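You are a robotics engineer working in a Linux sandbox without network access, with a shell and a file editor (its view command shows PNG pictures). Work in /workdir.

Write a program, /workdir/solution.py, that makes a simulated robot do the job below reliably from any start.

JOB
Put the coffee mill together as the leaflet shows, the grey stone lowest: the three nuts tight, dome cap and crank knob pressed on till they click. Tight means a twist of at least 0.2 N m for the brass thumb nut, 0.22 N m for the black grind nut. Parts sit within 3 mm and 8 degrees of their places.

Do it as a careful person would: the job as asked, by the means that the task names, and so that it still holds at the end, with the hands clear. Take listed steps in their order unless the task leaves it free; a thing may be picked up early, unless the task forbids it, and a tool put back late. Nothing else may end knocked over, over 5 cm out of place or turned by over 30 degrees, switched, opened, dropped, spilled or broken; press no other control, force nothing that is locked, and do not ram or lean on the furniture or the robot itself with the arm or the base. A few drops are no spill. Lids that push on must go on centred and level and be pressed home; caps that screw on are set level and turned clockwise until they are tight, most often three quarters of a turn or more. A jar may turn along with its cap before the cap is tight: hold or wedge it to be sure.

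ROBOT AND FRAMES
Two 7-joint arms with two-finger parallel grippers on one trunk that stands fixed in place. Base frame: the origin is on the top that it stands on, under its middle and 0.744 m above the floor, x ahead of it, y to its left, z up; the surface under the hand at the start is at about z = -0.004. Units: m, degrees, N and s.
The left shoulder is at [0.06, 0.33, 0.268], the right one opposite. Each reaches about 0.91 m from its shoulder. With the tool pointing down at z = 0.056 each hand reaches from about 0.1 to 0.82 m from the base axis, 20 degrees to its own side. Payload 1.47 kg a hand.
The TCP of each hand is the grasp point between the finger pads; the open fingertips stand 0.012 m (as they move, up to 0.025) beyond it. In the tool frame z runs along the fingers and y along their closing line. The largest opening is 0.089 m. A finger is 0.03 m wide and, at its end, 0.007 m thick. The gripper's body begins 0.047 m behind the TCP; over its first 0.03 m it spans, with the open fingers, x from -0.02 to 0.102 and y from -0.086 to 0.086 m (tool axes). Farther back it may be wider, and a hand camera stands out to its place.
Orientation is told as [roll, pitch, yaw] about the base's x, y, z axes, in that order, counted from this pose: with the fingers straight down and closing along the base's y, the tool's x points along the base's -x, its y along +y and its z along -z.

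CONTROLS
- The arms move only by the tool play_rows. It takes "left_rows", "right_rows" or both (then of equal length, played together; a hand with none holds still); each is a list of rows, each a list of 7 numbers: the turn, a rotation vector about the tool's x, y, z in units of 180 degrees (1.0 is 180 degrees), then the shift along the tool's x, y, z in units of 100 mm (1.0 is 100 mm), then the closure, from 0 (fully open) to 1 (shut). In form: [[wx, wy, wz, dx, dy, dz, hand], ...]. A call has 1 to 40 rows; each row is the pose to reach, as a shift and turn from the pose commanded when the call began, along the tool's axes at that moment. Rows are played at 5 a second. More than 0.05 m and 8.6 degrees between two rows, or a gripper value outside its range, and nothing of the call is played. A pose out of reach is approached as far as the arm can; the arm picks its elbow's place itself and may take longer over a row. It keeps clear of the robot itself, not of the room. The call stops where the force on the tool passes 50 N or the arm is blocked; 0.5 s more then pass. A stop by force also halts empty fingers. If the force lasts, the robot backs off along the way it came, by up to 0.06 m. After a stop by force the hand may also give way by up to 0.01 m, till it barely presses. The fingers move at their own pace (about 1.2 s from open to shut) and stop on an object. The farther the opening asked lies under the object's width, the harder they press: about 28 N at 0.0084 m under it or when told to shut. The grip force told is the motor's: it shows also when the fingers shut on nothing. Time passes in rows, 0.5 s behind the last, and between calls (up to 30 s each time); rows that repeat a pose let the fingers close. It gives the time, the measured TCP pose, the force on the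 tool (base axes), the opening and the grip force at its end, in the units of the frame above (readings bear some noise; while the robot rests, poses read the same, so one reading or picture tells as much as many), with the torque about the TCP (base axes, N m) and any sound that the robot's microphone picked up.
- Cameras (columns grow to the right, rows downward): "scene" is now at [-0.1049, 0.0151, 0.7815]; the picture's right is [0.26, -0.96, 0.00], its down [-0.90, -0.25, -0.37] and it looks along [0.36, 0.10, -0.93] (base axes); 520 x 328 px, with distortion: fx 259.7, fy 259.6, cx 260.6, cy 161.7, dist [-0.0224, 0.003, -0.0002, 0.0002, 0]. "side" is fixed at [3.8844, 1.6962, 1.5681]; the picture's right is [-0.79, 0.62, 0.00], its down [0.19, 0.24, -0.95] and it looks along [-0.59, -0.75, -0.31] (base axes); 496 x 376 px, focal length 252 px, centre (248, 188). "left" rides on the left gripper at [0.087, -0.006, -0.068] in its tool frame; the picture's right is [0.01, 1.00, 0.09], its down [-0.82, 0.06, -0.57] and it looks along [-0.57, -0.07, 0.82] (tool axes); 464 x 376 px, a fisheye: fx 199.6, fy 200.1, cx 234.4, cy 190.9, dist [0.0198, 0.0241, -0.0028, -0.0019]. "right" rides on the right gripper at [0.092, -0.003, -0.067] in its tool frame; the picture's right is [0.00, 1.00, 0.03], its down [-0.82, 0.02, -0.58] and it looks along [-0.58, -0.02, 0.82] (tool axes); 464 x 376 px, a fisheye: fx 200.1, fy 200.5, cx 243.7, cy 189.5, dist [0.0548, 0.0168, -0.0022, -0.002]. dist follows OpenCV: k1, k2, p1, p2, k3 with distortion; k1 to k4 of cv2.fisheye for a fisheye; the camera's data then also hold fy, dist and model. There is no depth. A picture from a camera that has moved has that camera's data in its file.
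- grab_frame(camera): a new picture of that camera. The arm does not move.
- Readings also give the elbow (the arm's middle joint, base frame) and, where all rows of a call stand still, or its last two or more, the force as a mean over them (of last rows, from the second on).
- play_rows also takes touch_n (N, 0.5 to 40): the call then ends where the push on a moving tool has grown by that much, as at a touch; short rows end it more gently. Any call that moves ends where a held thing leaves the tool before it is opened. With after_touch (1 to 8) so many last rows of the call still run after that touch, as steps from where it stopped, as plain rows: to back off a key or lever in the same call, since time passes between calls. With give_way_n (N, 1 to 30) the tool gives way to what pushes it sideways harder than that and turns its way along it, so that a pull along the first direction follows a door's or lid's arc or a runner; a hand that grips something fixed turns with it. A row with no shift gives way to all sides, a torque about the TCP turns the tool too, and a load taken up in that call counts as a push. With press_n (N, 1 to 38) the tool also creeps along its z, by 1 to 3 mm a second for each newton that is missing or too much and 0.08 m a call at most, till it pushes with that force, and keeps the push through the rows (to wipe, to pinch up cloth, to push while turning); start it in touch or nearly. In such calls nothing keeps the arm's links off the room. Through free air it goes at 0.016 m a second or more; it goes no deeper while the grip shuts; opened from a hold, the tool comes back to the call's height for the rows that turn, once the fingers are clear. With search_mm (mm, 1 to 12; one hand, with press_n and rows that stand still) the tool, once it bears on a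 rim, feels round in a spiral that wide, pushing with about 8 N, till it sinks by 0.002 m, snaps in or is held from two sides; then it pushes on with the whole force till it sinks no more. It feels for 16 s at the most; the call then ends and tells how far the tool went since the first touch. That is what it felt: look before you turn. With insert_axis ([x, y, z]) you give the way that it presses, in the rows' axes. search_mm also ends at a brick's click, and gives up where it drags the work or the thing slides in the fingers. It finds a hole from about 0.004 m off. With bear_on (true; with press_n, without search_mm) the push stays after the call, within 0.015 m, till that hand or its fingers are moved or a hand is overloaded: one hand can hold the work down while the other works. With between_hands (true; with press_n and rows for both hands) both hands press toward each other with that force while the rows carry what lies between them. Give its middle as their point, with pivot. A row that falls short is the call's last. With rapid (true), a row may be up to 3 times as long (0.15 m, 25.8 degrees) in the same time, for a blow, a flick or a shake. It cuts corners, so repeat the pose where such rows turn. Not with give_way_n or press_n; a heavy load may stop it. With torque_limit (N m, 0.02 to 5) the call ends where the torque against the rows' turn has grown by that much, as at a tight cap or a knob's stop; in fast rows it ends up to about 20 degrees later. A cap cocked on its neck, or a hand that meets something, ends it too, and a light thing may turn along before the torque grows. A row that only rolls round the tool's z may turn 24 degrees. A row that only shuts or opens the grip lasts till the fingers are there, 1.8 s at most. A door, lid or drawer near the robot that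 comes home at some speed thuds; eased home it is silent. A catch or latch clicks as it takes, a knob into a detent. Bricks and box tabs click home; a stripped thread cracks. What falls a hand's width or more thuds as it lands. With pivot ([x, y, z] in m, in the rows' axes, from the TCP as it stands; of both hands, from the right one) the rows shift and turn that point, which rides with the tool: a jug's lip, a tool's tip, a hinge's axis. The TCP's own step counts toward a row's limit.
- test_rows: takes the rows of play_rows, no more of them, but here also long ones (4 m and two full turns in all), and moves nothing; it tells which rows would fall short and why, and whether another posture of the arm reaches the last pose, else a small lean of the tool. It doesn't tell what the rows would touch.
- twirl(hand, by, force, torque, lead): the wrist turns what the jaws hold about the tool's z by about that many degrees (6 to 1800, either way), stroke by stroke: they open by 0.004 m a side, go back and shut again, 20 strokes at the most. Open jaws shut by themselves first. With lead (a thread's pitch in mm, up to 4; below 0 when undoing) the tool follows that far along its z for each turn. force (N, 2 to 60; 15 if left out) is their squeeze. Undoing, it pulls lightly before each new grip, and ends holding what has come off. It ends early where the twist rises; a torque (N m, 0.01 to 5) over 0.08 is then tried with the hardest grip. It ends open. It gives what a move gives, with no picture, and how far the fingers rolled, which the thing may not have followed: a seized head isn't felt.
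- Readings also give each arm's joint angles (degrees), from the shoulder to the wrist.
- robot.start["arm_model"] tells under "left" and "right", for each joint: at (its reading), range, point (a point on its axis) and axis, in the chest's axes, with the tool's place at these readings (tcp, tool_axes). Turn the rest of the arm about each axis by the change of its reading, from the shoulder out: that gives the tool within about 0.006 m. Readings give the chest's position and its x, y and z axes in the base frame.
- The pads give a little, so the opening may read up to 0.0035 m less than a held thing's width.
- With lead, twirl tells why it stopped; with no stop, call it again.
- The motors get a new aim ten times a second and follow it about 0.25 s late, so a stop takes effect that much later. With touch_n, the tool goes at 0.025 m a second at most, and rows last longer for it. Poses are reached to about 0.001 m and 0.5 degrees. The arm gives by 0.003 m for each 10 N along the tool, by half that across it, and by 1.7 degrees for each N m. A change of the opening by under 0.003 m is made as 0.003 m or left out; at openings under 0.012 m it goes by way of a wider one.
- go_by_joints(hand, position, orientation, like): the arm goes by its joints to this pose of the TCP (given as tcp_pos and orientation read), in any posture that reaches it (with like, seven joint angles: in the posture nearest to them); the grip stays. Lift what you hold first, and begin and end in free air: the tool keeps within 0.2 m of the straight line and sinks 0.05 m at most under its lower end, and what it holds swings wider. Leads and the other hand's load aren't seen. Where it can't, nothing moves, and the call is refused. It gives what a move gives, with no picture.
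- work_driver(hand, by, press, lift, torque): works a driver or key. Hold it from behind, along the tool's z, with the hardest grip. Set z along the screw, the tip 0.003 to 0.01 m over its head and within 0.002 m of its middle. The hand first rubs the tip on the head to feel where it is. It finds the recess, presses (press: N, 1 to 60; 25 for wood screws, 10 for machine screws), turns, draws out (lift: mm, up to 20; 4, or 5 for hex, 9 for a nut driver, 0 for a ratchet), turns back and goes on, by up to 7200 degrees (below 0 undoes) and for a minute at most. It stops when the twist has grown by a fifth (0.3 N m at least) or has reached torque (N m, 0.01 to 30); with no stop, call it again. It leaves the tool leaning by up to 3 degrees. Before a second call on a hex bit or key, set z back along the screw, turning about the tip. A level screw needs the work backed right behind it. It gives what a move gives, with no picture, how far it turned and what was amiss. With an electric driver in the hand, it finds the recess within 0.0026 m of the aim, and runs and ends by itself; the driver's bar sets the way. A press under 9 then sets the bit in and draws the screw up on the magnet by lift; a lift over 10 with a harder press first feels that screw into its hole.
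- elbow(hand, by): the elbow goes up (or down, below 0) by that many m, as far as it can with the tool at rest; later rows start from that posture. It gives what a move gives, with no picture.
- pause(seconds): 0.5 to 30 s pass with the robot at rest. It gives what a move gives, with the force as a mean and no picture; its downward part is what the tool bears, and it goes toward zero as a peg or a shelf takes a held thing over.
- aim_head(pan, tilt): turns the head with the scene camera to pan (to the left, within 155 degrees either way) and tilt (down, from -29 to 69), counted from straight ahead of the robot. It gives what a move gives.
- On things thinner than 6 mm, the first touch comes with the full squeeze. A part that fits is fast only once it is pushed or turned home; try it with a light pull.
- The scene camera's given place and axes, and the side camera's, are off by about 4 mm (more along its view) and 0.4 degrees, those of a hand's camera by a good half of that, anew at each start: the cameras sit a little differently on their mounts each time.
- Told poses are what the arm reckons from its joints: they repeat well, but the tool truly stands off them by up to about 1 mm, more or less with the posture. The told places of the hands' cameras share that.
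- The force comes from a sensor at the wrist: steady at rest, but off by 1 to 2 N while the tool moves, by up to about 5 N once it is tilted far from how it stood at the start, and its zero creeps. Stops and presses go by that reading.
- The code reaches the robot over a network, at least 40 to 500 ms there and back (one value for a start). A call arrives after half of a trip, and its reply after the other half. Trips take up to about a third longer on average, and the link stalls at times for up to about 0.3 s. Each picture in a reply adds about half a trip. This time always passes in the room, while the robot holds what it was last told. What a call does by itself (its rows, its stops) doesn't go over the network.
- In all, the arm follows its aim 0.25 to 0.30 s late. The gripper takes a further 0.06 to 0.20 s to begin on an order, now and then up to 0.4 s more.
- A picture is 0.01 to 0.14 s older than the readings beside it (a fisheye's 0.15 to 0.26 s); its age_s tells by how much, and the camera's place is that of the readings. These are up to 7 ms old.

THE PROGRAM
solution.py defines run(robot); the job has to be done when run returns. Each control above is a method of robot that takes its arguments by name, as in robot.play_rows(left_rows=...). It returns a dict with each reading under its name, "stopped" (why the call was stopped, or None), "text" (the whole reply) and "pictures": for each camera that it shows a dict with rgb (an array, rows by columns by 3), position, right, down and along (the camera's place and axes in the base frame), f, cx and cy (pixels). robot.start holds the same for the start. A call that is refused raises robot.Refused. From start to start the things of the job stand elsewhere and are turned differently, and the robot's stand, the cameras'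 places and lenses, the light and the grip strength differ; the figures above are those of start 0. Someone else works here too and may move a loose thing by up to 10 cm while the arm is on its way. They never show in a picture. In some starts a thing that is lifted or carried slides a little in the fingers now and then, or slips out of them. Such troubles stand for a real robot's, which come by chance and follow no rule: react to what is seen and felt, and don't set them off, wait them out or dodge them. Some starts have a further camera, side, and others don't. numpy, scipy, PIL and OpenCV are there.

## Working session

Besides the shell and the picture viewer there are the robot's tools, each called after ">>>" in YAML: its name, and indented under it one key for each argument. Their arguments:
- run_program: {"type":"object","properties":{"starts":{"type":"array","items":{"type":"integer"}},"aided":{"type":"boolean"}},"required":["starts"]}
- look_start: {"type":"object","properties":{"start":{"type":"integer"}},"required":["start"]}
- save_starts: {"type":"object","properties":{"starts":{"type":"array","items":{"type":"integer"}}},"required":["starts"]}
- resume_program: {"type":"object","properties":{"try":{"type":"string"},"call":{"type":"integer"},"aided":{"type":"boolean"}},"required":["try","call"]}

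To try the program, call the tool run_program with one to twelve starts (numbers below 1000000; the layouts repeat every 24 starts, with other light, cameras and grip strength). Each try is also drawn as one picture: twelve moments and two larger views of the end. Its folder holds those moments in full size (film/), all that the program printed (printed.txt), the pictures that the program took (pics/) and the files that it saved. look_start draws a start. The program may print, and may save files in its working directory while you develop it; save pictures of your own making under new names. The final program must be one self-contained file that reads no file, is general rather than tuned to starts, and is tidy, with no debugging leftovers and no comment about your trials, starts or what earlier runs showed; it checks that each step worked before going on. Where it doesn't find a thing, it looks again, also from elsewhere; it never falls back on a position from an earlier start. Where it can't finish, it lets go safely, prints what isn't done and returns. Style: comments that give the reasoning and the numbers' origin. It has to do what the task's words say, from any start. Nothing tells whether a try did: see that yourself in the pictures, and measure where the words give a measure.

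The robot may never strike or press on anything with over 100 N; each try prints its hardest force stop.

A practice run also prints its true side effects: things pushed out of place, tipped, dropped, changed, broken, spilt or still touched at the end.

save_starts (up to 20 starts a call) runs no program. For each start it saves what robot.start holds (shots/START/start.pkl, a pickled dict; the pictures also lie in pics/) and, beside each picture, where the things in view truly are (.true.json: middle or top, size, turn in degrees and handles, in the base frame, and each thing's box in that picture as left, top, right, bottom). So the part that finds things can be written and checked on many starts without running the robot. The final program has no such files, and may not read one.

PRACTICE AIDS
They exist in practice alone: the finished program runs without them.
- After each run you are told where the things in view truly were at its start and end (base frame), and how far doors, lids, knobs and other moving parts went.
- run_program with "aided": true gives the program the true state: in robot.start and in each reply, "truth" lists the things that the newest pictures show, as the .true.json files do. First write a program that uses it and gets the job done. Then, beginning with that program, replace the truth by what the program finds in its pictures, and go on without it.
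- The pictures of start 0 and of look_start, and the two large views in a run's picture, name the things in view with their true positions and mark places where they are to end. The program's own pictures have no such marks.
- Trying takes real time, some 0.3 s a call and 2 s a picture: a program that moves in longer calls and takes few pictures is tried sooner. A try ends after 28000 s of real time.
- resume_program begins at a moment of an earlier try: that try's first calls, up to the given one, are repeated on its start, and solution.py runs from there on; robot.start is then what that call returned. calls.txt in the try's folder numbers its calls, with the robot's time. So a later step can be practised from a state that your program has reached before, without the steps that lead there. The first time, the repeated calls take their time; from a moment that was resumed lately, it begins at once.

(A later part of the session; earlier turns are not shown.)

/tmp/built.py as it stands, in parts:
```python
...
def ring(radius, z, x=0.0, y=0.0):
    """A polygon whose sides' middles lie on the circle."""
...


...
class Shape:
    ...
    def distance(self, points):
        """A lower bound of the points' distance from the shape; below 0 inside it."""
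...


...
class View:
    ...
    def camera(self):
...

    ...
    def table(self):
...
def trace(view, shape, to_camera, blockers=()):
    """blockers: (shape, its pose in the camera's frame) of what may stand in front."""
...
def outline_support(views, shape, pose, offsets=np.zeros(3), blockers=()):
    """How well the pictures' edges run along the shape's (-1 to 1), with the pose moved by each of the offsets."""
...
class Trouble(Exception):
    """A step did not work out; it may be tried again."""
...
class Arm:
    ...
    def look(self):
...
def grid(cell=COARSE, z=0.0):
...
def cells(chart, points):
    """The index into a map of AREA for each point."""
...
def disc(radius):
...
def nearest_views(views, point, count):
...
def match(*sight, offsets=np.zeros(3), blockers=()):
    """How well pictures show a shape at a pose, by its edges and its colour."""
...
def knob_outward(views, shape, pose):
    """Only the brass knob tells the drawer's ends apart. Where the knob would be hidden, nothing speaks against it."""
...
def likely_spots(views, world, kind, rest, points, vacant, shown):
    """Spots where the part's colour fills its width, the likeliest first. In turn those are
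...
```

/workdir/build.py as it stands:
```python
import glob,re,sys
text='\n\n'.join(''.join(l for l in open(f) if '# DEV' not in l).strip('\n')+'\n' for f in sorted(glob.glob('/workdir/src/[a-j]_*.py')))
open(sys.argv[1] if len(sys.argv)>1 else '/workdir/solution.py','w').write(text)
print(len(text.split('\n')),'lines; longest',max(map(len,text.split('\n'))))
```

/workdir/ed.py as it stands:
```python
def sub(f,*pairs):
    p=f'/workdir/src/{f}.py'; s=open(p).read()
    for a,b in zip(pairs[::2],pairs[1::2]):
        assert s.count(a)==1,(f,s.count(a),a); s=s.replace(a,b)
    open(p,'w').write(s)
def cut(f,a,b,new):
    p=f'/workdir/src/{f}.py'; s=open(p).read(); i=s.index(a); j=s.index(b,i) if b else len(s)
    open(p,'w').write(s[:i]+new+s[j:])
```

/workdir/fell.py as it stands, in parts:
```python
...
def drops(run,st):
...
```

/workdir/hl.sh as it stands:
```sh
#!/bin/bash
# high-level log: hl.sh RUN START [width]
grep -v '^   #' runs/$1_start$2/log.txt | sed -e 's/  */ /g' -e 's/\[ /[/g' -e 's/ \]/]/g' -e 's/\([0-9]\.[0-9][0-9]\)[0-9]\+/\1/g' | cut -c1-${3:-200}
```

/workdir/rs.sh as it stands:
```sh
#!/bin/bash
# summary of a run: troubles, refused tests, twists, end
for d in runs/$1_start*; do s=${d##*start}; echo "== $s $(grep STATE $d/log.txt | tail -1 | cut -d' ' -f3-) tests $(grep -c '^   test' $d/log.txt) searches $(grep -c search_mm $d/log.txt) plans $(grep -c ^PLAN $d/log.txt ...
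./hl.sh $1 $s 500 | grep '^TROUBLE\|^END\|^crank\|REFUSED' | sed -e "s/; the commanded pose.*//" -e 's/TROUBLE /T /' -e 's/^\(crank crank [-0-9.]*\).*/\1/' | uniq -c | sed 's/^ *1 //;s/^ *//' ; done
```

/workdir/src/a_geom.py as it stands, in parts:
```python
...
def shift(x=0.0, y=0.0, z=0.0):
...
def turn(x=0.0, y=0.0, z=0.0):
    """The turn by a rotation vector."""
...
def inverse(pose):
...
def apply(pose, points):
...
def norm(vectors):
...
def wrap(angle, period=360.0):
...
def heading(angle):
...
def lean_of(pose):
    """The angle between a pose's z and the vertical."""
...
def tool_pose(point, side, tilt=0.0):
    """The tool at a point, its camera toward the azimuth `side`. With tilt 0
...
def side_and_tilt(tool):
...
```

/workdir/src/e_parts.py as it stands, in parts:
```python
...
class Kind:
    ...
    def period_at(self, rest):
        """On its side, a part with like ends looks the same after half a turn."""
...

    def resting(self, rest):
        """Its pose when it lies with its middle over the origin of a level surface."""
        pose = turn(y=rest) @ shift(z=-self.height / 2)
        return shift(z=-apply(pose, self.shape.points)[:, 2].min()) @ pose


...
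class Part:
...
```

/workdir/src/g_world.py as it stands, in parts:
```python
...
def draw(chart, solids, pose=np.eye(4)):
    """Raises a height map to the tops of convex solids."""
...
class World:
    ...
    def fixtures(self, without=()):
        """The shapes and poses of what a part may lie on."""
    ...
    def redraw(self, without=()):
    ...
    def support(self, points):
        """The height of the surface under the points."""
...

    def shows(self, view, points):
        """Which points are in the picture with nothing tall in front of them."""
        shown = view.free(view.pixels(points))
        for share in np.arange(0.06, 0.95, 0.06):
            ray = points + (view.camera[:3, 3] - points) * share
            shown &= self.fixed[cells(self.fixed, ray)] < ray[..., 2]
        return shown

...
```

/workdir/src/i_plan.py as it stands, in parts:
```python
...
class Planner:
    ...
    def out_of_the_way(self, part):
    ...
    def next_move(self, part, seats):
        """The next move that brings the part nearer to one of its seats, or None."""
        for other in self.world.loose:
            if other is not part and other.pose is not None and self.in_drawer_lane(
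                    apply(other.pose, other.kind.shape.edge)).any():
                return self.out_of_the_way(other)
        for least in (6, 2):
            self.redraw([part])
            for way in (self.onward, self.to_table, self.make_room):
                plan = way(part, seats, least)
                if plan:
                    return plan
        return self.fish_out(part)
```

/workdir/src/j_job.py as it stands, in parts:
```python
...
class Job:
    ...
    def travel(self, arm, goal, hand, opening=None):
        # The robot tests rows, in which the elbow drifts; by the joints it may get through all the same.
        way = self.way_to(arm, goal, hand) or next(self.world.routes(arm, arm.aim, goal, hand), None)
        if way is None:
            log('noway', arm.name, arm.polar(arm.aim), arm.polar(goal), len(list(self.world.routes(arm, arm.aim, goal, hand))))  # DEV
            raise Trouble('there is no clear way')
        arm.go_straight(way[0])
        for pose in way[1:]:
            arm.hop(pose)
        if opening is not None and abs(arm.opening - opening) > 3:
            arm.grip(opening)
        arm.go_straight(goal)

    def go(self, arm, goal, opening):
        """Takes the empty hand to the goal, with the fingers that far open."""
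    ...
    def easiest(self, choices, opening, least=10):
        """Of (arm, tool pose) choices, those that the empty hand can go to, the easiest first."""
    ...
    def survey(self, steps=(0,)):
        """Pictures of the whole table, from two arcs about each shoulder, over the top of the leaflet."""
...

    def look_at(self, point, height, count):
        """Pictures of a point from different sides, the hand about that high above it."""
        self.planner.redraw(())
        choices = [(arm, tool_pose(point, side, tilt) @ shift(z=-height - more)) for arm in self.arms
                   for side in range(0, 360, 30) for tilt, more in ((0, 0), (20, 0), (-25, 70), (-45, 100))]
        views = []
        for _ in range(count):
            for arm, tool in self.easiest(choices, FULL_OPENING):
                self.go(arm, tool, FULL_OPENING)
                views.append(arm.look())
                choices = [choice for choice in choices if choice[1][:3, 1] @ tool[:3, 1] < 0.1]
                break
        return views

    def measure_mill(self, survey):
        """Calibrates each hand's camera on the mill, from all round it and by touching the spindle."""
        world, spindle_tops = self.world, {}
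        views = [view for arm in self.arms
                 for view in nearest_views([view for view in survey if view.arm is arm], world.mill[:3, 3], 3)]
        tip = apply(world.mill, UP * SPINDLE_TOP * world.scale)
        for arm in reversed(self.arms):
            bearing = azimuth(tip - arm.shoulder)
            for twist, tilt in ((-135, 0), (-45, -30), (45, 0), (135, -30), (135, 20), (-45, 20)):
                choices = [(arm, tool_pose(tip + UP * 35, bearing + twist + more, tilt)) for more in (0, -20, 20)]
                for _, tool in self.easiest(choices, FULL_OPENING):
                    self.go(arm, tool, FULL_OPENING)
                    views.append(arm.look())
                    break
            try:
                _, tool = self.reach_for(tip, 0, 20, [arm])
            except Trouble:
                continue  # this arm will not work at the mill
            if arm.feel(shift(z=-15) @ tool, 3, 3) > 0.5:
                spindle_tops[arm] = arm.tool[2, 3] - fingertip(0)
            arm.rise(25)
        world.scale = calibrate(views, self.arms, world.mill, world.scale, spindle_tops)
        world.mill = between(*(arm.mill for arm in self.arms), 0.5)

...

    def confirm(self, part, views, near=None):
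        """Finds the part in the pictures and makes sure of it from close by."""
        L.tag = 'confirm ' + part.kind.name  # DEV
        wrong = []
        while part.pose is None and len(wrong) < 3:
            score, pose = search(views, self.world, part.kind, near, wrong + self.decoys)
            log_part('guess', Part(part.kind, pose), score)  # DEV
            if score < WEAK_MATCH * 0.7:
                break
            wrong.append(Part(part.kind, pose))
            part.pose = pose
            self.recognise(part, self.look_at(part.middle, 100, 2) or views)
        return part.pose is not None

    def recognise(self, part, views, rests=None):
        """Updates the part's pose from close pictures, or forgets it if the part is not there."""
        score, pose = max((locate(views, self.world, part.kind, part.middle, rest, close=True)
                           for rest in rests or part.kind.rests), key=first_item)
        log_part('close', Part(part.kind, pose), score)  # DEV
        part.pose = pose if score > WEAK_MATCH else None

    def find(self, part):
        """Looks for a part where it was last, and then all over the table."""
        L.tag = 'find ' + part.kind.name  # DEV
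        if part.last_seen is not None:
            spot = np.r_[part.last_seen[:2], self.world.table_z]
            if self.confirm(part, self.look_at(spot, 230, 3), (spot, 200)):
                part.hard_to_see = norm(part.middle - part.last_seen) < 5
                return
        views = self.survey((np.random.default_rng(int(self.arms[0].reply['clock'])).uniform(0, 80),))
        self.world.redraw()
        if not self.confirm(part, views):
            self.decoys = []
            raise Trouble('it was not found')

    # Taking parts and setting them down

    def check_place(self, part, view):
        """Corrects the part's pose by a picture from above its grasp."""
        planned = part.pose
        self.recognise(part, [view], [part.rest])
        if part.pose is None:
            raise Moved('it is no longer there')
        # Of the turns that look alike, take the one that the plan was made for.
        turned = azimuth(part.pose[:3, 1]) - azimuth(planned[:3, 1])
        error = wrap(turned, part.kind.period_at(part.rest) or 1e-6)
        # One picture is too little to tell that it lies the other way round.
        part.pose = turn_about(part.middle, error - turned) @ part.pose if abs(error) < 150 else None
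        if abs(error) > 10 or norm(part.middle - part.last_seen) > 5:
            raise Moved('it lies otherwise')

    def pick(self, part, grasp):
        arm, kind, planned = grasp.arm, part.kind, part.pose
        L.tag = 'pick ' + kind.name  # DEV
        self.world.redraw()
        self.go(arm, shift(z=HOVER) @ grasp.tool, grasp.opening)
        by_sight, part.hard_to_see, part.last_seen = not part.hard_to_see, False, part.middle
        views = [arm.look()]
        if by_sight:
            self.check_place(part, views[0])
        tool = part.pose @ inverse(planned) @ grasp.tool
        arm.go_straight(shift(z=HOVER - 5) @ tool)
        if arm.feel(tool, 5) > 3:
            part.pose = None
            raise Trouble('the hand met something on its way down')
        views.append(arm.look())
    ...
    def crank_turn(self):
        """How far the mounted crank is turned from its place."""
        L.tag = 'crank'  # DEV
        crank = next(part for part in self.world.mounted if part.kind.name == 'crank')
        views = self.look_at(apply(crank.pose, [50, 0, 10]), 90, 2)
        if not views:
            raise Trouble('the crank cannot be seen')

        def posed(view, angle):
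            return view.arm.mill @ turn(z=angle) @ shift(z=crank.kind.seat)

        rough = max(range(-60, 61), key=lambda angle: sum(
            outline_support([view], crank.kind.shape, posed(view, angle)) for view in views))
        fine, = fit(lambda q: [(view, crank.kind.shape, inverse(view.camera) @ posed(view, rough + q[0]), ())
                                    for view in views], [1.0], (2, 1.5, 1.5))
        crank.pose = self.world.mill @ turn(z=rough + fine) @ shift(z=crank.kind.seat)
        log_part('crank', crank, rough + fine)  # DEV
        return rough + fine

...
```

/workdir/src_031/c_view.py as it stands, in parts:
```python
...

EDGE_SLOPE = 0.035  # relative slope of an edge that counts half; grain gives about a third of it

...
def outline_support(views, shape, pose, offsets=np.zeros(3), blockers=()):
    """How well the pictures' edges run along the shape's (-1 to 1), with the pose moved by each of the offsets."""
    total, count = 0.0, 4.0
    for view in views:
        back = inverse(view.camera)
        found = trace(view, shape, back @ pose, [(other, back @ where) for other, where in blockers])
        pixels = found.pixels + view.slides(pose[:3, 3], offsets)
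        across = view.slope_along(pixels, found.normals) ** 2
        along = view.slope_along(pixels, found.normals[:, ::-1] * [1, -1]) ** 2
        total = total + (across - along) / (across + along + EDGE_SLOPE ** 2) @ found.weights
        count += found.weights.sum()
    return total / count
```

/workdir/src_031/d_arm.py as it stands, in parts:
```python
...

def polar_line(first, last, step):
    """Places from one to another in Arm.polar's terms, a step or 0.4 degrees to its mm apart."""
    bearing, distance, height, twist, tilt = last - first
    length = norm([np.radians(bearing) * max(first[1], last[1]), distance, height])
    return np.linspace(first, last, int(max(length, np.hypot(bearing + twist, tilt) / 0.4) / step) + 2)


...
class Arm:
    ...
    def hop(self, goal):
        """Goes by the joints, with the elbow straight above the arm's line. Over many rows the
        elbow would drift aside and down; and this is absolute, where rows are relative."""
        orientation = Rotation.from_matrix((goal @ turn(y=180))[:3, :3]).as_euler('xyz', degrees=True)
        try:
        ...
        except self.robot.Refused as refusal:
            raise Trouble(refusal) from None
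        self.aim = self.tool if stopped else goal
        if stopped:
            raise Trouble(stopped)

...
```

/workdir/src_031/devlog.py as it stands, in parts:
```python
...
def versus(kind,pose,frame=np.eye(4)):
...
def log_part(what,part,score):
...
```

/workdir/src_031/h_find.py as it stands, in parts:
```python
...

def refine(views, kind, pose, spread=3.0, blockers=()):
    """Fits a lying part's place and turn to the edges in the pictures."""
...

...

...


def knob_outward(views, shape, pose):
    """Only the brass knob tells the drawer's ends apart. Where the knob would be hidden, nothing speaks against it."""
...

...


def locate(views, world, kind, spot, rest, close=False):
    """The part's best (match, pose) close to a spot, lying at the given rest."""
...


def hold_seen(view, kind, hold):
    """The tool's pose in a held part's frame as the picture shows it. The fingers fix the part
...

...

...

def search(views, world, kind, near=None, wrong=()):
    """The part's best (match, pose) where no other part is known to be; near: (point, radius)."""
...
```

```bash
cd /workdir && python - <<'E'
from ed import *
cut('h_find','def refine(','def knob_outward',
'''def evidence(views, shape, pose, blockers):
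    """Ranks the poses of one part. Unlike its match, this grows with each further edge that a pose
    explains; an edge speaks against the pose where it has less support than comes about by chance."""
    length = sum(trace_posed(view, shape, pose, blockers).weights.sum() for view in views)
    return (outline_support(views, shape, pose, blockers=blockers) - 0.25) * length


def refine(views, kind, pose, spread=3.0, blockers=(), askew=False):
    """Fits a part's place and turn to the edges in the pictures; if it lies askew, its height and tilt too."""
    middle = Part(kind, pose).middle

    def posed(q):
        x, y, yaw, z, roll, pitch = np.pad(q, (0, 6 - len(q)))
        return shift(*middle + [x, y, z]) @ turn(roll, pitch, yaw) @ shift(*-middle) @ pose

    def sights(q):
        return [(view, kind.shape, inverse(view.camera) @ posed(q),
                 [(other, inverse(view.camera) @ where) for other, where in blockers]) for view in views]

    turns = kind.period or 5 < lean_of(pose) < 175
    spreads = np.array([1, 1, 3 if turns else 0.001] + [1, 3, 3] * askew) * spread
    return posed(fit(sights, spreads, (4, 3) * askew + (3, 2, 1.5, 1.5)))


''')
cut('h_find','def locate(','def hold_seen',
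'''def locate(views, world, kind, spot, rest, askew=False):
    """The part's best (match, pose) close to a spot, lying at the given rest or askew from that."""
    views = nearest_views([view for view in views if world.shows(view, spot[None] + UP * 8)[0]], spot, 3)
    if not views:
        return 0.0, None
    step = np.clip(norm(views[0].camera[:3, 3] - spot) / 140, 1.5, 3)  # 1.5 pixels
    radius = norm(apply(kind.resting(rest), kind.shape.points)[:, :2]).max()
    line = np.arange(-1, 1.01, step / max(12, radius / 3)) * max(12, radius / 3)
    offsets = np.stack(np.meshgrid(line, line, 0.0), axis=-1).reshape(-1, 3)
    heights, leans = world.support(spot + offsets), [np.eye(4)]
    if askew:  # it may lean on any of the surfaces, lie on a flat part, or have fallen down the spindle
        leans += [turn(*heading(angle) * 17) for angle in range(0, 360, 90)]
        seat = np.clip(world.table_z + kind.seat, heights.min(), heights.max())
        levels = {height: offsets for height in np.round([*heights, heights.min() + 8, seat])}
    else:  # it can overhang the edge of what it lies on, but not reach into something beside it
        fits = world.support(spot + offsets + ring(0.4 * kind.width, 0)[::4, None]).max(0) == heights
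        fits |= not fits.any()
        levels = {height: offsets[fits & (heights == height)] for height in set(heights[fits])}
    yaws = np.arange(0, kind.period_at(rest) or 1, np.clip(np.degrees(2.5 * step / radius), 6 + 4 * askew, 15))
    blockers, tries = world.blockers(spot), []
    for (height, level), yaw, lean in itertools.product(levels.items(), yaws, leans):
        pose = shift(*spot[:2], height) @ turn(z=yaw) @ kind.resting(rest, lean)
        scores = match(views, kind.shape, pose, offsets=level, blockers=blockers)
        tries.append((scores.max(), shift(*level[scores.argmax()]) @ pose))
    poses = [refine(views, kind, pose, 3.0, blockers, askew) for _, pose in sorted(tries, key=first_item)[-3 - 2 * askew:]]
    if kind.name == 'drawer':
        poses = [knob_outward(views, kind.shape, pose) for pose in poses]
    return max(((match(views, kind.shape, pose, blockers=blockers), pose) for pose in poses
                if not world.has_already(kind.shape, pose)), key=first_item, default=(0.0, None))


def examine(views, world, kind, spot, rests, fallen):
    """The part's (match, pose) from close pictures. Only a part that has fallen can lie askew."""
    blockers, tries = world.blockers(spot), []
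    for rest, askew in itertools.product(rests, {False, fallen}):
        _, pose = locate(views, world, kind, spot, rest, askew)
        if pose is not None and (not askew or world.askew(Part(kind, pose))):
            odds = 0.8 if askew else 1.0 if fallen or rest == kind.rests[0] else 0.7
            tries.append((evidence(views, kind.shape, pose, blockers) * odds, pose))
    L.tries = tries  # DEV
    if not tries:
        return 0.0, None
    _, pose = max(tries, key=first_item)
    # The arm's postures disagree by a millimetre or two, which shows from so close.
    scores = [match([view], kind.shape, refine([view], kind, pose, 1.5, blockers), blockers=blockers) for view in views]
    return np.mean(sorted(scores)[-2:]), pose


''')
cut('h_find','def search(',None,
'''def search(views, world, kind, near=None, wrong=(), askew=False):
    """The part's best (match, pose) where no other part is known to be; near: (point, radius)."""
    points = grid()
    points[..., 2] = world.support(points)
    vacant = world.table & (world.fixed[cells(world.fixed, points)] < points[..., 2] + (50 if askew else 8))
    taken = np.full(vacant.shape, world.NOTHING)
    for part in [*world.loose, *wrong]:
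        if part.pose is not None:
            draw(taken, part.kind.shape.corners, shift(z=-7 * (askew and part not in wrong)) @ part.pose)
    vacant &= cv2.dilate(taken, disc(1)) < world.table_z
    if near is not None:
        vacant &= norm(points[..., :2] - near[0][:2]) < near[1]
    shown = [world.shows(view, points[world.table] + UP * 8) for view in views]
    best = 0.0, None
    for rest in kind.rests:
        spots, usual = likely_spots(views, world, kind, rest, points, vacant, shown), rest == kind.rests[0]
        for count, spot in zip(range((16 if usual else 6) // (1 + askew)), spots):
            if best[0] > PLAIN_MATCH - 0.02 * count:  # the less likely the spots, the sooner content
                break
            score, pose = locate(views, world, kind, spot, rest, askew)
            score *= 1.0 if usual else 0.8
            if score > best[0] and vacant[cells(vacant, Part(kind, pose).middle)]:
                best = score, pose
    return best
''')
sub('c_view','''EDGE_SLOPE = 0.035''','''def trace_posed(view, shape, pose, blockers=()):
    """The same for poses in the base frame."""
    back = inverse(view.camera)
    return trace(view, shape, back @ pose, [(other, back @ where) for other, where in blockers])


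EDGE_SLOPE = 0.035''',
"""        back = inverse(view.camera)
        found = trace(view, shape, back @ pose, [(other, back @ where) for other, where in blockers])
""","""        found = trace_posed(view, shape, pose, blockers)
""")
sub('e_parts',"""    def resting(self, rest):""","""    def resting(self, rest, lean=np.eye(4)):""",
"pose = turn(y=rest) @ shift(z=-self.height / 2)","pose = lean @ turn(y=rest) @ shift(z=-self.height / 2)")
sub('g_world','''    def shows(self, view, points):''','''    def askew(self, part):
        """Whether the part leans on something, rather than resting on a level surface."""
        foot = apply(part.pose, part.kind.shape.points)[:, 2].min()
        return (part.pose[2, :3] @ turn(y=part.rest)[2, :3] < np.cos(np.radians(5))
                or np.abs(foot - self.support(part.middle + ring(2, 0))).min() > 3)

    def has_already(self, shape, pose):
        """Whether a shape at that pose would merely repeat the surface of something that is known."""
        skin = apply(pose, shape.skin[shape.skin_normal @ pose[2, :3] > -0.5])
        known = self.fixtures() + [(part.kind.shape, part.pose) for part in self.loose
                                   if part.pose is not None and part.kind.shape is not shape]
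        return any(np.mean(np.abs(other.distance(apply(inverse(where), skin))) < 1.5) > 0.55 for other, where in known)

    def blockers(self, spot):
        """The mill's body, where it is near enough to hide some of a part."""
        return self.fixtures()[:1] if norm(self.mill[:2, 3] - spot[:2]) < 200 else []

    def shows(self, view, points):''')
cut('j_job','    def look_at(','    def measure_mill',
'''    def look_at(self, point, stances, count=3):
        """Pictures of a point from different sides, each in the first of the stances that there is room for."""
        self.planner.redraw(())
        sides, views = range(0, 360, 30), []
        for _ in range(count):
            choices = itertools.chain.from_iterable(self.easiest(
                [(arm, tool_pose(point, side, tilt) @ shift(z=-distance)) for arm in self.arms for side in sides],
                FULL_OPENING) for tilt, distance in stances)
            for arm, tool in itertools.islice(choices, 3):
                with suppress(NoWay):
                    self.go(arm, tool, FULL_OPENING)
                    views.append(arm.look())
                    sides = [side for side in sides if abs(wrap(side - side_and_tilt(tool)[0])) > 80]
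                    break
        return views

''')
cut('j_job','    def confirm(','    # Taking parts',
'''    def confirm(self, part, views, near=None):
        """Finds the part in the pictures and makes sure of it from close by."""
        L.tag = 'confirm ' + part.kind.name  # DEV
        fallen, wrong = part.last_seen is not None, []
        for askew in sorted({False, fallen}):
            for _ in range(3):
                if part.pose is not None:
                    return True
                score, pose = search(views, self.world, part.kind, near, wrong + self.decoys, askew)
                log_part('guess' + '/' * askew, Part(part.kind, pose), score)  # DEV
                if score < WEAK_MATCH * 0.7:
                    break
                wrong.append(Part(part.kind, pose))
                spot = wrong[-1].middle
                close = self.look_at(spot, self.CLOSE_UP, 2 + fallen) or nearest_views(views, spot, 3)
                self.recognise(part, close, spot, part.kind.rests, fallen and len(close) > 1)
        return part.pose is not None

    def recognise(self, part, views, spot, rests, fallen=False):
        """Takes the part's pose from close pictures, or forgets it if the part is not at the spot."""
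        score, pose = examine(views, self.world, part.kind, spot, rests, fallen)
        log_part('close', Part(part.kind, pose), score)  # DEV
        if len(rests) > 1 or fallen: log('   tries', [(round(e), round(lean_of(p))) for e, p in L.tries])  # DEV
        part.pose = pose if score > WEAK_MATCH else None

    def find(self, part):
        """Looks for a part where it was last, and then all over the table."""
        L.tag = 'find ' + part.kind.name  # DEV
        if part.last_seen is not None:
            spot = np.r_[part.last_seen[:2], self.world.table_z]
            if self.confirm(part, self.look_at(spot, self.OVERVIEW), (spot, 200)):
                part.hard_to_see = norm(part.middle - part.last_seen) < 5
                return
        views = self.survey((np.random.default_rng(int(self.arms[0].reply['clock'])).uniform(0, 80),))
        self.world.redraw()
        if not self.confirm(part, views):
            self.decoys = []
            raise Trouble('it was not found')

''')
sub('j_job',"self.recognise(part, [view], [part.rest])","self.recognise(part, [view], part.middle, [part.rest])",
"""        by_sight, part.hard_to_see, part.last_seen = not part.hard_to_see, False, part.middle
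""","""        by_sight = not part.hard_to_see and not self.world.askew(part)
        part.hard_to_see, part.last_seen = False, part.middle
""",
"self.look_at(apply(crank.pose, [50, 0, 10]), 90, 2)","self.look_at(apply(crank.pose, [50, 0, 10]), self.CLOSE_UP[2:], 2)",
"""    ROTOR =""","""    # The hand's tilts and distances for a look at something. How a part lies shows best from low down.
    CLOSE_UP = (25, 70), (10, 70), (0, 100), (-25, 170), (-45, 200)
    OVERVIEW = (0, 230), (20, 230), (-25, 300), (-45, 330)
    ROTOR =""",
"raise Trouble('there is no clear way')","raise NoWay('there is no clear way')")
sub('d_arm','''def polar_line(''','''class NoWay(Trouble):
    """A move was refused; nothing has been touched."""


def polar_line(''',"raise Trouble(refusal) from None","raise NoWay(refusal) from None")
sub('i_plan',"""        for least in (6, 2):
            self.redraw([part])""","""        if self.world.askew(part):
            return self.out_of_the_way(part)
        for least in (6, 2):
            self.redraw([part])""")
E
cat > t24.py <<'E'
from fell import *
import sys
for st in map(int,sys.argv[1:]):
    for W,d in drops(33,st):
        p=d['part']; t=d['t']; key=f"{st%100}.{d['i']} {p.kind.name}"; old=p.pose
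        hard=t and (min(abs(t['tilt']-x) for x in(0,78,90,180))>2 or key[:4] in('61.7','67.1'))
        if not(hard or old is None): continue
        p.pose=None; W.redraw(); out=''; t0=time.time()
        L.truth=[t] if t else []
        for views,near in ((d['first'],(d['last'],200)),([v for v in d['all'] if v.camera[2,3]>380],None)):
            if len(views)<(1 if near else 10): continue
            for askew in (False,True):
                s,q=search(views,W,p.kind,near,(),askew); out+=f" | {s:.2f} "+(f"e{norm(Part(p.kind,q).middle-np.array(t['centre'])*1000):.0f}" if t and q is not None else '' if q is None else str(Part(p.kind,q).middle.round().astype(int).tolist()))
        if t and t['centre'][2]>-.1:
            s,q=examine(d['close'],W,p.kind,np.array(t['centre'])*1000,p.kind.rests,True); out+=f" || {s:.2f} "+versus(p.kind,q)
        print(key,out.replace('  ',' '),f'{time.time()-t0:.0f}s',flush=True)
E
(python t24.py 157 161 162 163 > /tmp/o1 2>&1 &) ; python t24.py 164 165 167 2>&1; sleep 20; cat /tmp/o1
```

```text
64.2 sleeve  | 0.32 e5 | 0.28 e10 || 0.70 err[-0.64 -0.57 0.23] yaw 0 lean 82/98 24s
65.1 grey stone  | 0.11 e13 | 0.81 e3 | 0.17 e14 | 0.61 e1 || 0.61 err[-0.36 0.45 -0.08] yaw 1 lean 15/165 10s
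65.2 sleeve  | 0.46 e6 | 0.46 e12 || 0.82 err[-1.33 1.34 -5.46] yaw 36 lean 90/97 29s
65.10 washer  | 0.08 [339, 225, 57] | 0.10 [286, 108, 61] | 0.09 [-133, -206, -7] | 0.76 [493, 55, -6] 9s
65.12 grind nut  | 0.12 [285, 71, 19] | 0.13 [517, -77, 19] | 0.10 [337, 253, 62] | 0.36 [3, 401, 16] 27s
67.0 drawer  | 0.26 e12 | 0.65 e10 | 0.45 e12 | 0.53 e10 || 0.60 err[0.27 0.18 0.72] yaw -0 lean 19/19 239s
67.1 grey stone  | 0.47 e0 | 0.47 e1 || 0.50 err[-0.26 -0.32 -0.12] yaw 1 lean 0/0 4s
67.2 sleeve  | 0.11 e20 | 0.11 e158 | 0.27 e358 | 0.30 e351 || 0.53 err[-1.58 -0.7 -0.95] yaw 2 lean 116/115 36s
67.8 worm  | 0.10 e129 | 0.08 e144 | 0.26 e568 | 0.24 e309 || 0.45 err[ 0.63 -1.25 0.63] yaw 15 lean 0/3 19s
67.10 washer  | 0.09 e370 | 0.15 e367 | 0.28 e607 | 0.36 e416 || 0.13 err[-2.97 0.38 -9.68] yaw -142 lean 0/90 4s
67.11 spacer  | 0.10 e263 | 0.17 e141 | 0.69 e1 | 0.70 e1 || 0.50 err[ 0.08 -0.64 -0.14] yaw -73 lean 0/0 8s
67.12 grind nut  | 0.41 e1 | 0.44 e4 || 0.48 err[ 0.15 -0.78 0.36] yaw -86 lean 0/180 10s
67.13 cap  | 0.43 e0 | 0.42 e2 || 0.48 err[ 0.19 -0.07 -0.12] yaw -42 lean 0/0 14s
57.1 grey stone  | 0.63 [380, 266, 4] | 0.63 [380, 265, 4] | 0.56 [380, 265, 4] | 0.58 [380, 265, 4] 5s
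57.6 thumb nut  | 0.21 [277, -47, 3] | 0.20 [276, -47, 5] | 0.27 [279, -43, 3] | 0.28 [279, -43, 2] 34s
61.7 thumb nut  | 0.19 e4 | 0.18 e5 | 0.26 e6 | 0.28 e319 || 0.13 err[-0.38 1.27 0.41] yaw -134 lean 173/90 42s
62.3 white stone  | 0.36 e4 | 0.57 e2 || 0.51 err[-0.52 -0.97 0.85] yaw -1 lean 11/170 5s
63.6 thumb nut  | 0.24 e50 | 0.36 e47 | 0.17 e336 | 0.37 e349 || 0.19 err[ 0.7 -0.82 3.27] yaw -101 lean 90/20 37s
63.14 knob  | 0.20 [260, 210, 16] | 0.36 [307, 220, 15] | 0.21 [386, 129, 69] | 0.31 [101, 272, 11] 63s
```

```bash
cd /workdir && python - <<'E'
from ed import *
sub('h_find',"""        seat = np.clip(world.table_z + kind.seat, heights.min(), heights.max())
        levels = {height: offsets for height in np.round([*heights, heights.min() + 8, seat])}
""","""        heights = np.round([*heights, heights.min() + 8, world.table_z + kind.seat])
        levels = {height: offsets for height in heights if height < max(spot[2], heights.min()) + 10}
""")
E
cat solution.py; python build.py /tmp/built.py
```

```text
import sys; sys.path.insert(0,'/workdir/src')
from j_job import *
2201 lines; longest 123
```

>>> run_program:
  starts: [181,185,186,187,188,189,190,191]
  aided: true

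```text
start 181: the program ran to its end; ended at 1914 s after 1384 calls; force stops 0; side effects: none; picture: runs/034_start181/film.png
truly, at the start (base frame, m): grounds drawer middle [0.449, 0.181, 0.012], turned 174.0 degrees; grey bed stone middle [0.362, 0.251, 0.004], turned 77.0 degrees; white runner stone middle [0.251, 0.25, 0.004], turned -66.0 degrees; square drive sleeve middle [0.242, -0.075, 0.042], turned 142.0 degrees; stone casing middle [0.406, 0.327, 0.014], turned -112.0 degrees; copper hopper middle [0.548, 0.433, 0.014], turned -83.0 degrees; feed worm middle [0.379, 0.443, 0.02], turned 173.0 degrees; mill crank middle [0.291, 0.379, 0.006], turned -77.0 degrees; thrust washer middle [0.224, -0.138, 0.013], turned -83.0 degrees; red spacer middle [0.219, 0.16, 0.002], turned -18.0 degrees; brass thumb nut middle [0.38, -0.213, 0.003], turned 147.0 degrees; brass thumb nut middle [0.448, -0.195, 0.003], turned 64.0 degrees; black grind nut middle [0.398, -0.304, 0.002], turned -38.0 degrees; dome cap middle [0.609, -0.18, 0.004], turned -12.0 degrees; crank knob middle [0.46, -0.083, 0.009], turned -127.0 degrees; parts board middle [0.219, -0.184, 0.009], turned -96.0 degrees
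truly, at the end (base frame, m): grounds drawer middle [0.326, 0.086, 0.02], turned -93.0 degrees; stone casing middle [0.349, 0.086, 0.073], turned -132.0 degrees; copper hopper middle [0.348, 0.084, 0.109], turned 87.0 degrees; feed worm middle [0.348, 0.085, 0.111], turned -6.0 degrees; mill crank middle [0.347, 0.061, 0.145], turned -93.0 degrees; brass thumb nut middle [0.345, 0.017, 0.102], turned -78.0 degrees; brass thumb nut middle [0.351, 0.153, 0.102], turned 17.0 degrees; black grind nut middle [0.348, 0.085, 0.17], turned -63.0 degrees; dome cap middle [0.348, 0.085, 0.186], turned 3.0 degrees; crank knob middle [0.345, 0.01, 0.159], turned 64.0 degrees

start 185: the program ran to its end; ended at 664 s after 507 calls; force stops 0; side effects: none; picture: runs/034_start185/film.png
truly, at the start (base frame, m): grounds drawer middle [0.339, 0.448, 0.009], turned 164.0 degrees; grey bed stone middle [0.502, 0.296, 0.001], turned -65.0 degrees; white runner stone middle [0.582, 0.602, 0.001], turned 19.0 degrees; square drive sleeve middle [0.235, 0.074, 0.041], turned -137.0 degrees; stone casing middle [0.567, 0.175, 0.011], turned -151.0 degrees; copper hopper middle [0.735, 0.201, 0.011], turned 116.0 degrees; feed worm middle [0.561, 0.351, 0.017], turned -100.0 degrees; mill crank middle [0.304, -0.05, 0.003], turned -122.0 degrees; thrust washer middle [0.197, 0.038, 0.011], turned -137.0 degrees; red spacer middle [0.135, -0.151, -0.001], turned 72.0 degrees; brass thumb nut middle [0.531, 0.069, 0.0], turned -106.0 degrees; brass thumb nut middle [0.279, 0.167, 0.008], turned -148.0 degrees; black grind nut middle [0.296, -0.161, -0.001], turned -175.0 degrees; dome cap middle [0.182, -0.216, 0.001], turned 41.0 degrees; crank knob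 middle [0.406, -0.046, 0.006], turned -133.0 degrees; leaflet middle [0.589, -0.111, 0.131], turned -130.0 degrees
truly, at the end (base frame, m): grounds drawer middle [0.357, 0.181, 0.018], turned -133.0 degrees; grey bed stone middle [0.375, 0.167, 0.063], turned -43.0 degrees; white runner stone middle [0.582, 0.602, 0.001], turned 19.0 degrees; square drive sleeve middle [0.235, 0.074, 0.041], turned -137.0 degrees; stone casing middle [0.567, 0.175, 0.011], turned -151.0 degrees; copper hopper middle [0.735, 0.201, 0.011], turned 116.0 degrees; feed worm middle [0.561, 0.351, 0.017], turned -100.0 degrees; mill crank middle [0.304, -0.05, 0.003], turned -122.0 degrees; thrust washer middle [0.197, 0.038, 0.011], turned -137.0 degrees; red spacer middle [0.135, -0.151, -0.001], turned 72.0 degrees; brass thumb nut middle [0.531, 0.069, 0.0], turned -106.0 degrees; brass thumb nut middle [0.446, 0.042, 0.0], turned -29.0 degrees; black grind nut middle [0.296, -0.161, -0.001], turned -175.0 degrees; dome cap middle [0.182, -0.216, 0.001], turned 41.0 degrees; crank knob middle [0.406, -0.046, 0.006], turned -133.0 degrees
Stopped at the sleeve: no hand can bring it to its place. Not done: sleeve, white stone, casing, hopper, thumb nut, thumb nut, worm, crank, washer, spacer, grind nut, cap, knob.

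start 186: the program ran to its end; ended at 1542 s after 1076 calls; force stops 0; side effects: none; picture: runs/034_start186/film.png
truly, at the start (base frame, m): grounds drawer middle [0.442, -0.155, 0.017], turned 135.0 degrees; grey bed stone middle [0.374, 0.419, 0.008], turned -1.0 degrees; white runner stone middle [0.371, 0.685, 0.008], turned -170.0 degrees; square drive sleeve middle [0.285, 0.043, 0.049], turned 152.0 degrees; stone casing middle [0.46, 0.289, 0.019], turned -144.0 degrees; copper hopper middle [0.339, 0.528, 0.019], turned 4.0 degrees; feed worm middle [0.29, 0.399, 0.025], turned -139.0 degrees; mill crank middle [0.129, 0.438, 0.011], turned -173.0 degrees; thrust washer middle [0.292, 0.005, 0.018], turned -100.0 degrees; red spacer middle [0.476, 0.108, 0.006], turned 82.0 degrees; brass thumb nut middle [0.179, 0.133, 0.008], turned -120.0 degrees; brass thumb nut middle [0.207, 0.066, 0.008], turned -126.0 degrees; black grind nut middle [0.513, -0.062, 0.007], turned 99.0 degrees; dome cap middle [0.434, 0.053, 0.008], turned 99.0 degrees; crank knob middle [0.377, 0.089, 0.013], turned 32.0 degrees; leaflet middle [0.665, 0.29, 0.134], turned -87.0 degrees
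truly, at the end (base frame, m): grounds drawer middle [0.305, 0.246, 0.025], turned -84.0 degrees; stone casing middle [0.327, 0.248, 0.081], turned 66.0 degrees; copper hopper middle [0.327, 0.249, 0.119], turned 96.0 degrees; feed worm middle [0.328, 0.248, 0.121], turned 96.0 degrees; mill crank middle [0.33, 0.224, 0.156], turned -85.0 degrees; thrust washer middle [0.327, 0.248, 0.161], turned 27.0 degrees; red spacer middle [0.328, 0.249, 0.169], turned 103.0 degrees; brass thumb nut middle [0.32, 0.319, 0.111], turned 124.0 degrees; brass thumb nut middle [0.334, 0.178, 0.111], turned -170.0 degrees; black grind nut middle [0.327, 0.249, 0.182], turned -12.0 degrees; dome cap middle [0.327, 0.249, 0.199], turned 114.0 degrees; crank knob middle [0.334, 0.171, 0.171], turned 159.0 degrees

start 187: the program ran to its end; ended at 1831 s after 1247 calls; force stops 0; side effects: none; picture: runs/034_start187/film.png
truly, at the start (base frame, m): grounds drawer middle [0.151, 0.089, 0.012], turned 2.0 degrees; grey bed stone middle [0.136, 0.525, 0.004], turned 101.0 degrees; white runner stone middle [0.16, 0.313, 0.004], turned -100.0 degrees; square drive sleeve middle [0.294, 0.002, 0.043], turned 178.0 degrees; stone casing middle [0.403, 0.524, 0.014], turned -8.0 degrees; copper hopper middle [0.438, 0.221, 0.014], turned -81.0 degrees; feed worm middle [0.402, 0.391, 0.02], turned 31.0 degrees; mill crank middle [0.188, -0.095, 0.006], turned 110.0 degrees; thrust washer middle [0.294, -0.067, 0.013], turned 123.0 degrees; red spacer middle [0.295, -0.163, 0.01], turned 66.0 degrees; brass thumb nut middle [0.504, -0.313, 0.003], turned -37.0 degrees; brass thumb nut middle [0.5, -0.212, 0.003], turned 47.0 degrees; black grind nut middle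 [0.469, 0.043, 0.002], turned 67.0 degrees; dome cap middle [0.21, -0.291, 0.004], turned 62.0 degrees; crank knob middle [0.517, -0.051, 0.008], turned -145.0 degrees; leaflet middle [0.687, 0.041, 0.131], turned -82.0 degrees
truly, at the end (base frame, m): grounds drawer middle [0.322, 0.131, 0.02], turned -88.0 degrees; white runner stone middle [0.343, 0.133, 0.08], turned -167.0 degrees; stone casing middle [0.342, 0.133, 0.074], turned -22.0 degrees; copper hopper middle [0.344, 0.133, 0.111], turned -88.0 degrees; feed worm middle [0.344, 0.133, 0.112], turned -171.0 degrees; mill crank middle [0.347, 0.109, 0.147], turned -82.0 degrees; brass thumb nut middle [0.341, 0.201, 0.103], turned -24.0 degrees; brass thumb nut middle [0.347, 0.064, 0.103], turned -170.0 degrees; black grind nut middle [0.344, 0.132, 0.172], turned -31.0 degrees; dome cap middle [0.344, 0.132, 0.189], turned 107.0 degrees; crank knob middle [0.354, 0.058, 0.161], turned 37.0 degrees

start 188: the program ran to its end; ended at 1374 s after 1025 calls; force stops 0; side effects: none; picture: runs/034_start188/film.png
truly, at the start (base frame, m): grounds drawer middle [0.514, -0.159, 0.01], turned -4.0 degrees; grey bed stone middle [0.265, 0.68, 0.001], turned -96.0 degrees; white runner stone middle [0.302, 0.526, 0.001], turned -114.0 degrees; square drive sleeve middle [0.31, 0.01, 0.04], turned -142.0 degrees; stone casing middle [0.428, 0.419, 0.011], turned -116.0 degrees; copper hopper middle [0.553, 0.364, 0.011], turned 83.0 degrees; feed worm middle [0.433, 0.549, 0.017], turned -91.0 degrees; mill crank middle [0.238, 0.36, 0.004], turned 50.0 degrees; thrust washer middle [0.319, -0.034, 0.011], turned -121.0 degrees; red spacer middle [0.139, 0.066, -0.001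], turned -163.0 degrees; brass thumb nut middle [0.5, -0.054, 0.001], turned 178.0 degrees; brass thumb nut middle [0.451, -0.062, 0.001], turned 154.0 degrees; black grind nut middle [0.481, 0.137, 0.0], turned -59.0 degrees; dome cap middle [0.552, -0.021, 0.001], turned 21.0 degrees; crank knob middle [0.355, -0.298, 0.006], turned -123.0 degrees; parts board middle [0.321, -0.082, 0.006], turned -89.0 degrees
truly, at the end (base frame, m): grounds drawer middle [0.354, 0.185, 0.018], turned -95.0 degrees; white runner stone middle [0.376, 0.183, 0.077], turned -90.0 degrees; stone casing middle [0.375, 0.182, 0.071], turned 109.0 degrees; copper hopper middle [0.375, 0.182, 0.107], turned -95.0 degrees; feed worm middle [0.375, 0.183, 0.108], turned 90.0 degrees; mill crank middle [0.375, 0.16, 0.143], turned -92.0 degrees; brass thumb nut middle [0.381, 0.25, 0.099], turned 131.0 degrees; brass thumb nut middle [0.37, 0.115, 0.099], turned -73.0 degrees; black grind nut middle [0.375, 0.183, 0.167], turned 115.0 degrees; dome cap middle [0.375, 0.183, 0.184], turned 126.0 degrees; crank knob middle [0.373, 0.108, 0.156], turned -151.0 degrees

start 189: the program ran to its end; ended at 1684 s after 1259 calls; force stops 0; side effects: none; picture: runs/034_start189/film.png
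truly, at the start (base frame, m): grounds drawer middle [0.372, -0.021, 0.009], turned -73.0 degrees; grey bed stone middle [0.334, 0.472, 0.0], turned 99.0 degrees; white runner stone middle [0.191, 0.659, 0.0], turned -64.0 degrees; square drive sleeve middle [0.227, -0.002, 0.041], turned 103.0 degrees; stone casing middle [0.445, 0.133, 0.011], turned 52.0 degrees; copper hopper middle [0.457, 0.41, 0.011], turned -138.0 degrees; feed worm middle [0.379, 0.595, 0.017], turned 161.0 degrees; mill crank middle [0.288, 0.348, 0.003], turned -5.0 degrees; thrust washer middle [0.221, -0.068, 0.01], turned 93.0 degrees; red spacer middle [0.353, -0.242, -0.002], turned 3.0 degrees; brass thumb nut middle [0.043, -0.175, -0.001], turned 140.0 degrees; brass thumb nut middle [0.135, 0.212, -0.001], turned 40.0 degrees; black grind nut middle [0.361, -0.161, -0.002], turned 153.0 degrees; dome cap middle [0.459, -0.141, 0.0], turned 138.0 degrees; crank knob middle [0.1, -0.105, 0.005], turned 89.0 degrees; parts board middle [0.229, -0.118, 0.005], turned -84.0 degrees
truly, at the end (base frame, m): grounds drawer middle [0.27, 0.179, 0.017], turned -95.0 degrees; grey bed stone middle [0.293, 0.177, 0.063], turned -96.0 degrees; stone casing middle [0.293, 0.176, 0.074], turned 97.0 degrees; copper hopper middle [0.293, 0.177, 0.112], turned 85.0 degrees; feed worm middle [0.293, 0.177, 0.114], turned -5.0 degrees; mill crank middle [0.291, 0.152, 0.15], turned -96.0 degrees; thrust washer middle [0.293, 0.177, 0.156], turned -172.0 degrees; red spacer middle [0.293, 0.177, 0.163], turned 173.0 degrees; brass thumb nut middle [0.287, 0.105, 0.104], turned -170.0 degrees; brass thumb nut middle [0.299, 0.249, 0.104], turned -25.0 degrees; black grind nut middle [0.293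, 0.177, 0.177], turned 34.0 degrees; dome cap middle [0.293, 0.177, 0.194], turned -118.0 degrees; crank knob middle [0.285, 0.097, 0.165], turned 143.0 degrees

start 190: the program ran to its end; ended at 1638 s after 1229 calls; force stops 0; side effects: none; picture: runs/034_start190/film.png
truly, at the start (base frame, m): grounds drawer middle [0.456, -0.023, 0.01], turned 138.0 degrees; grey bed stone middle [0.501, 0.456, 0.002], turned 147.0 degrees; white runner stone middle [0.129, 0.487, 0.002], turned -35.0 degrees; square drive sleeve middle [0.221, -0.073, 0.038], turned 15.0 degrees; stone casing middle [0.454, 0.315, 0.012], turned 63.0 degrees; copper hopper middle [0.449, 0.126, 0.012], turned -95.0 degrees; feed worm middle [0.178, 0.416, 0.017], turned 90.0 degrees; mill crank middle [0.374, 0.325, 0.005], turned -110.0 degrees; thrust washer middle [0.221, -0.136, 0.011], turned -84.0 degrees; red spacer middle [0.334, -0.027, 0.001], turned -139.0 degrees; brass thumb nut middle [0.307, -0.198, 0.002], turned -175.0 degrees; brass thumb nut middle [0.289, -0.32, 0.002], turned 79.0 degrees; black grind nut middle [0.357, -0.14, 0.001], turned -5.0 degrees; dome cap middle [0.111, 0.061, 0.002], turned 175.0 degrees; crank knob middle [0.559, -0.097, 0.007], turned 99.0 degrees; leaflet middle [0.652, 0.187, 0.126], turned -100.0 degrees
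truly, at the end (base frame, m): grounds drawer middle [0.301, 0.117, 0.018], turned -91.0 degrees; grey bed stone middle [0.321, 0.116, 0.058], turned 2.0 degrees; white runner stone middle [0.321, 0.117, 0.073], turned 93.0 degrees; stone casing middle [0.321, 0.116, 0.068], turned 64.0 degrees; copper hopper middle [0.321, 0.116, 0.101], turned -91.0 degrees; feed worm middle [0.321, 0.116, 0.103], turned 3.0 degrees; mill crank middle [0.322, 0.094, 0.135], turned -88.0 degrees; brass thumb nut middle [0.32, 0.053, 0.094], turned -38.0 degrees; brass thumb nut middle [0.322, 0.18, 0.094], turned 92.0 degrees; black grind nut middle [0.321, 0.116, 0.158], turned -177.0 degrees; dome cap middle [0.321, 0.116, 0.173], turned 70.0 degrees; crank knob middle [0.324, 0.046, 0.147], turned -88.0 degrees

start 191: the program ran to its end; ended at 1540 s after 1099 calls; force stops 0; side effects: none; picture: runs/034_start191/film.png
truly, at the start (base frame, m): grounds drawer middle [0.606, -0.206, 0.011], turned 107.0 degrees; grey bed stone middle [-0.056, 0.189, 0.003], turned -90.0 degrees; white runner stone middle [0.044, -0.1, 0.003], turned 45.0 degrees; square drive sleeve middle [0.408, -0.315, 0.042], turned 82.0 degrees; stone casing middle [0.15, -0.043, 0.013], turned 45.0 degrees; copper hopper middle [0.131, 0.143, 0.013], turned 19.0 degrees; feed worm middle [0.266, 0.002, 0.019], turned -161.0 degrees; mill crank middle [0.264, 0.113, 0.005], turned 73.0 degrees; thrust washer middle [0.435, -0.336, 0.012], turned 166.0 degrees; red spacer middle [0.505, -0.153, 0.001], turned 52.0 degrees; brass thumb nut middle [0.367, -0.241, 0.01], turned -141.0 degrees; brass thumb nut middle [0.536, -0.039, 0.002], turned -45.0 degrees; black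 grind nut middle [0.71, -0.312, 0.001], turned 162.0 degrees; dome cap middle [0.491, -0.189, 0.003], turned 10.0 degrees; crank knob middle [0.436, -0.025, 0.008], turned 13.0 degrees; leaflet middle [0.612, 0.094, 0.127], turned -44.0 degrees
truly, at the end (base frame, m): grounds drawer middle [0.32, -0.136, 0.019], turned -41.0 degrees; copper hopper middle [0.334, -0.119, 0.109], turned 139.0 degrees; feed worm middle [0.336, -0.12, 0.11], turned 53.0 degrees; mill crank middle [0.354, -0.134, 0.145], turned -40.0 degrees; brass thumb nut middle [0.387, -0.164, 0.101], turned -87.0 degrees; brass thumb nut middle [0.284, -0.075, 0.101], turned 30.0 degrees; black grind nut middle [0.335, -0.119, 0.17], turned 123.0 degrees; dome cap middle [0.335, -0.119, 0.187], turned 70.0 degrees; crank knob middle [0.394, -0.167, 0.158], turned -143.0 degrees; corner post middle [-0.421, 0.657, 0.06], turned 49.0 degrees; corner post middle [-0.463, 0.693, 0.06], turned 49.0 degrees; nail brush middle [-0.15, 0.773, 0.012], turned -16.0 degrees
```

```bash
cd /workdir; cp -r src src_034; ./rs.sh 034 | grep -v ^END | cut -c1-150; grep -h '^drawer out' runs/034*/log.txt | cut -c12- | tr '\n' ';'; echo; ./hl.sh 034 185 160 | grep 'sleeve' | head -5
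```

```text
== 181 1378 mounted 15 t1905.9 r2062 cpu125 tests 0 searches 9 plans 20
T confirm sleeve Trouble('it was not found')
crank crank -0.88
T put knob Trouble('stopped in row 4 (right hand): the held thing left the tool
== 185 500 mounted 2 t631.1 r690 cpu83 tests 2 searches 0 plans 5
T pick thumb nut Moved('it is no longer there')
10 T put grey stone Trouble('no hand can bring it to its place')
== 186 1071 mounted 15 t1534.6 r1673 cpu92 tests 0 searches 9 plans 17
crank crank -0.92
== 187 1241 mounted 15 t1820.8 r2098 cpu96 tests 6 searches 12 plans 23
T pick white stone NoWay(Refused('it found no way there; nothing moved'))
4 T pick cap NoWay(Refused('it found no way there; nothing moved'))
crank crank 4.30
== 188 1019 mounted 15 t1363.3 r1547 cpu82 tests 11 searches 2 plans 19
2 T pick crank NoWay(Refused('it found no way there; nothing moved'))
crank crank 1.35
== 189 1253 mounted 15 t1674.6 r1878 cpu213 tests 6 searches 1 plans 23
T pick drawer Moved('it is no longer there')
crank crank -1.49
T pick knob Moved('it lies otherwise')
== 190 1223 mounted 15 t1629.8 r1734 cpu91 tests 3 searches 5 plans 18
T pick sleeve Moved('it lies otherwise')
crank crank 1.78
== 191 1094 mounted 15 t1532.1 r1653 cpu94 tests 0 searches 5 plans 18
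crank crank 0.79
17.7 55.5;-1.3 15.5;20.5 58.5;-0.1 16.3;19.2 58.5;-0.9 16.5;19.4 56.4;0.2 15.8;17.9 55.7;-0.0 16.1;19.7 59.3;-0.6 16.8;17.6 52.0;-1.3 14.7;18.8 56.1;0.1 15.5;
seen sleeve 0.36 [710. -119. -2.] err[474.59 -192.62 -43.04] yaw 8 lean 90/0
guess sleeve 0.09 [230. 68. 41.] err[-4.89 -6.13 -0.2] yaw 15 lean 0/0
guess sleeve 0.36 [710. -119. -2.] err[474.59 -192.62 -43.04] yaw 8 lean 90/0
close sleeve 0.44 [721. -105. -2.] err[486.07 -179.1 -43.04] yaw 4 lean 90/0
END scale 1.04 drawer [1, -22, 9] -0; grey stone [-1, 0, 60] -0; white stone [-440, -137, 0] -28; sleeve [155, -38, 9] -4; casing [-131, 129, 0] -18; hopper [-2
```

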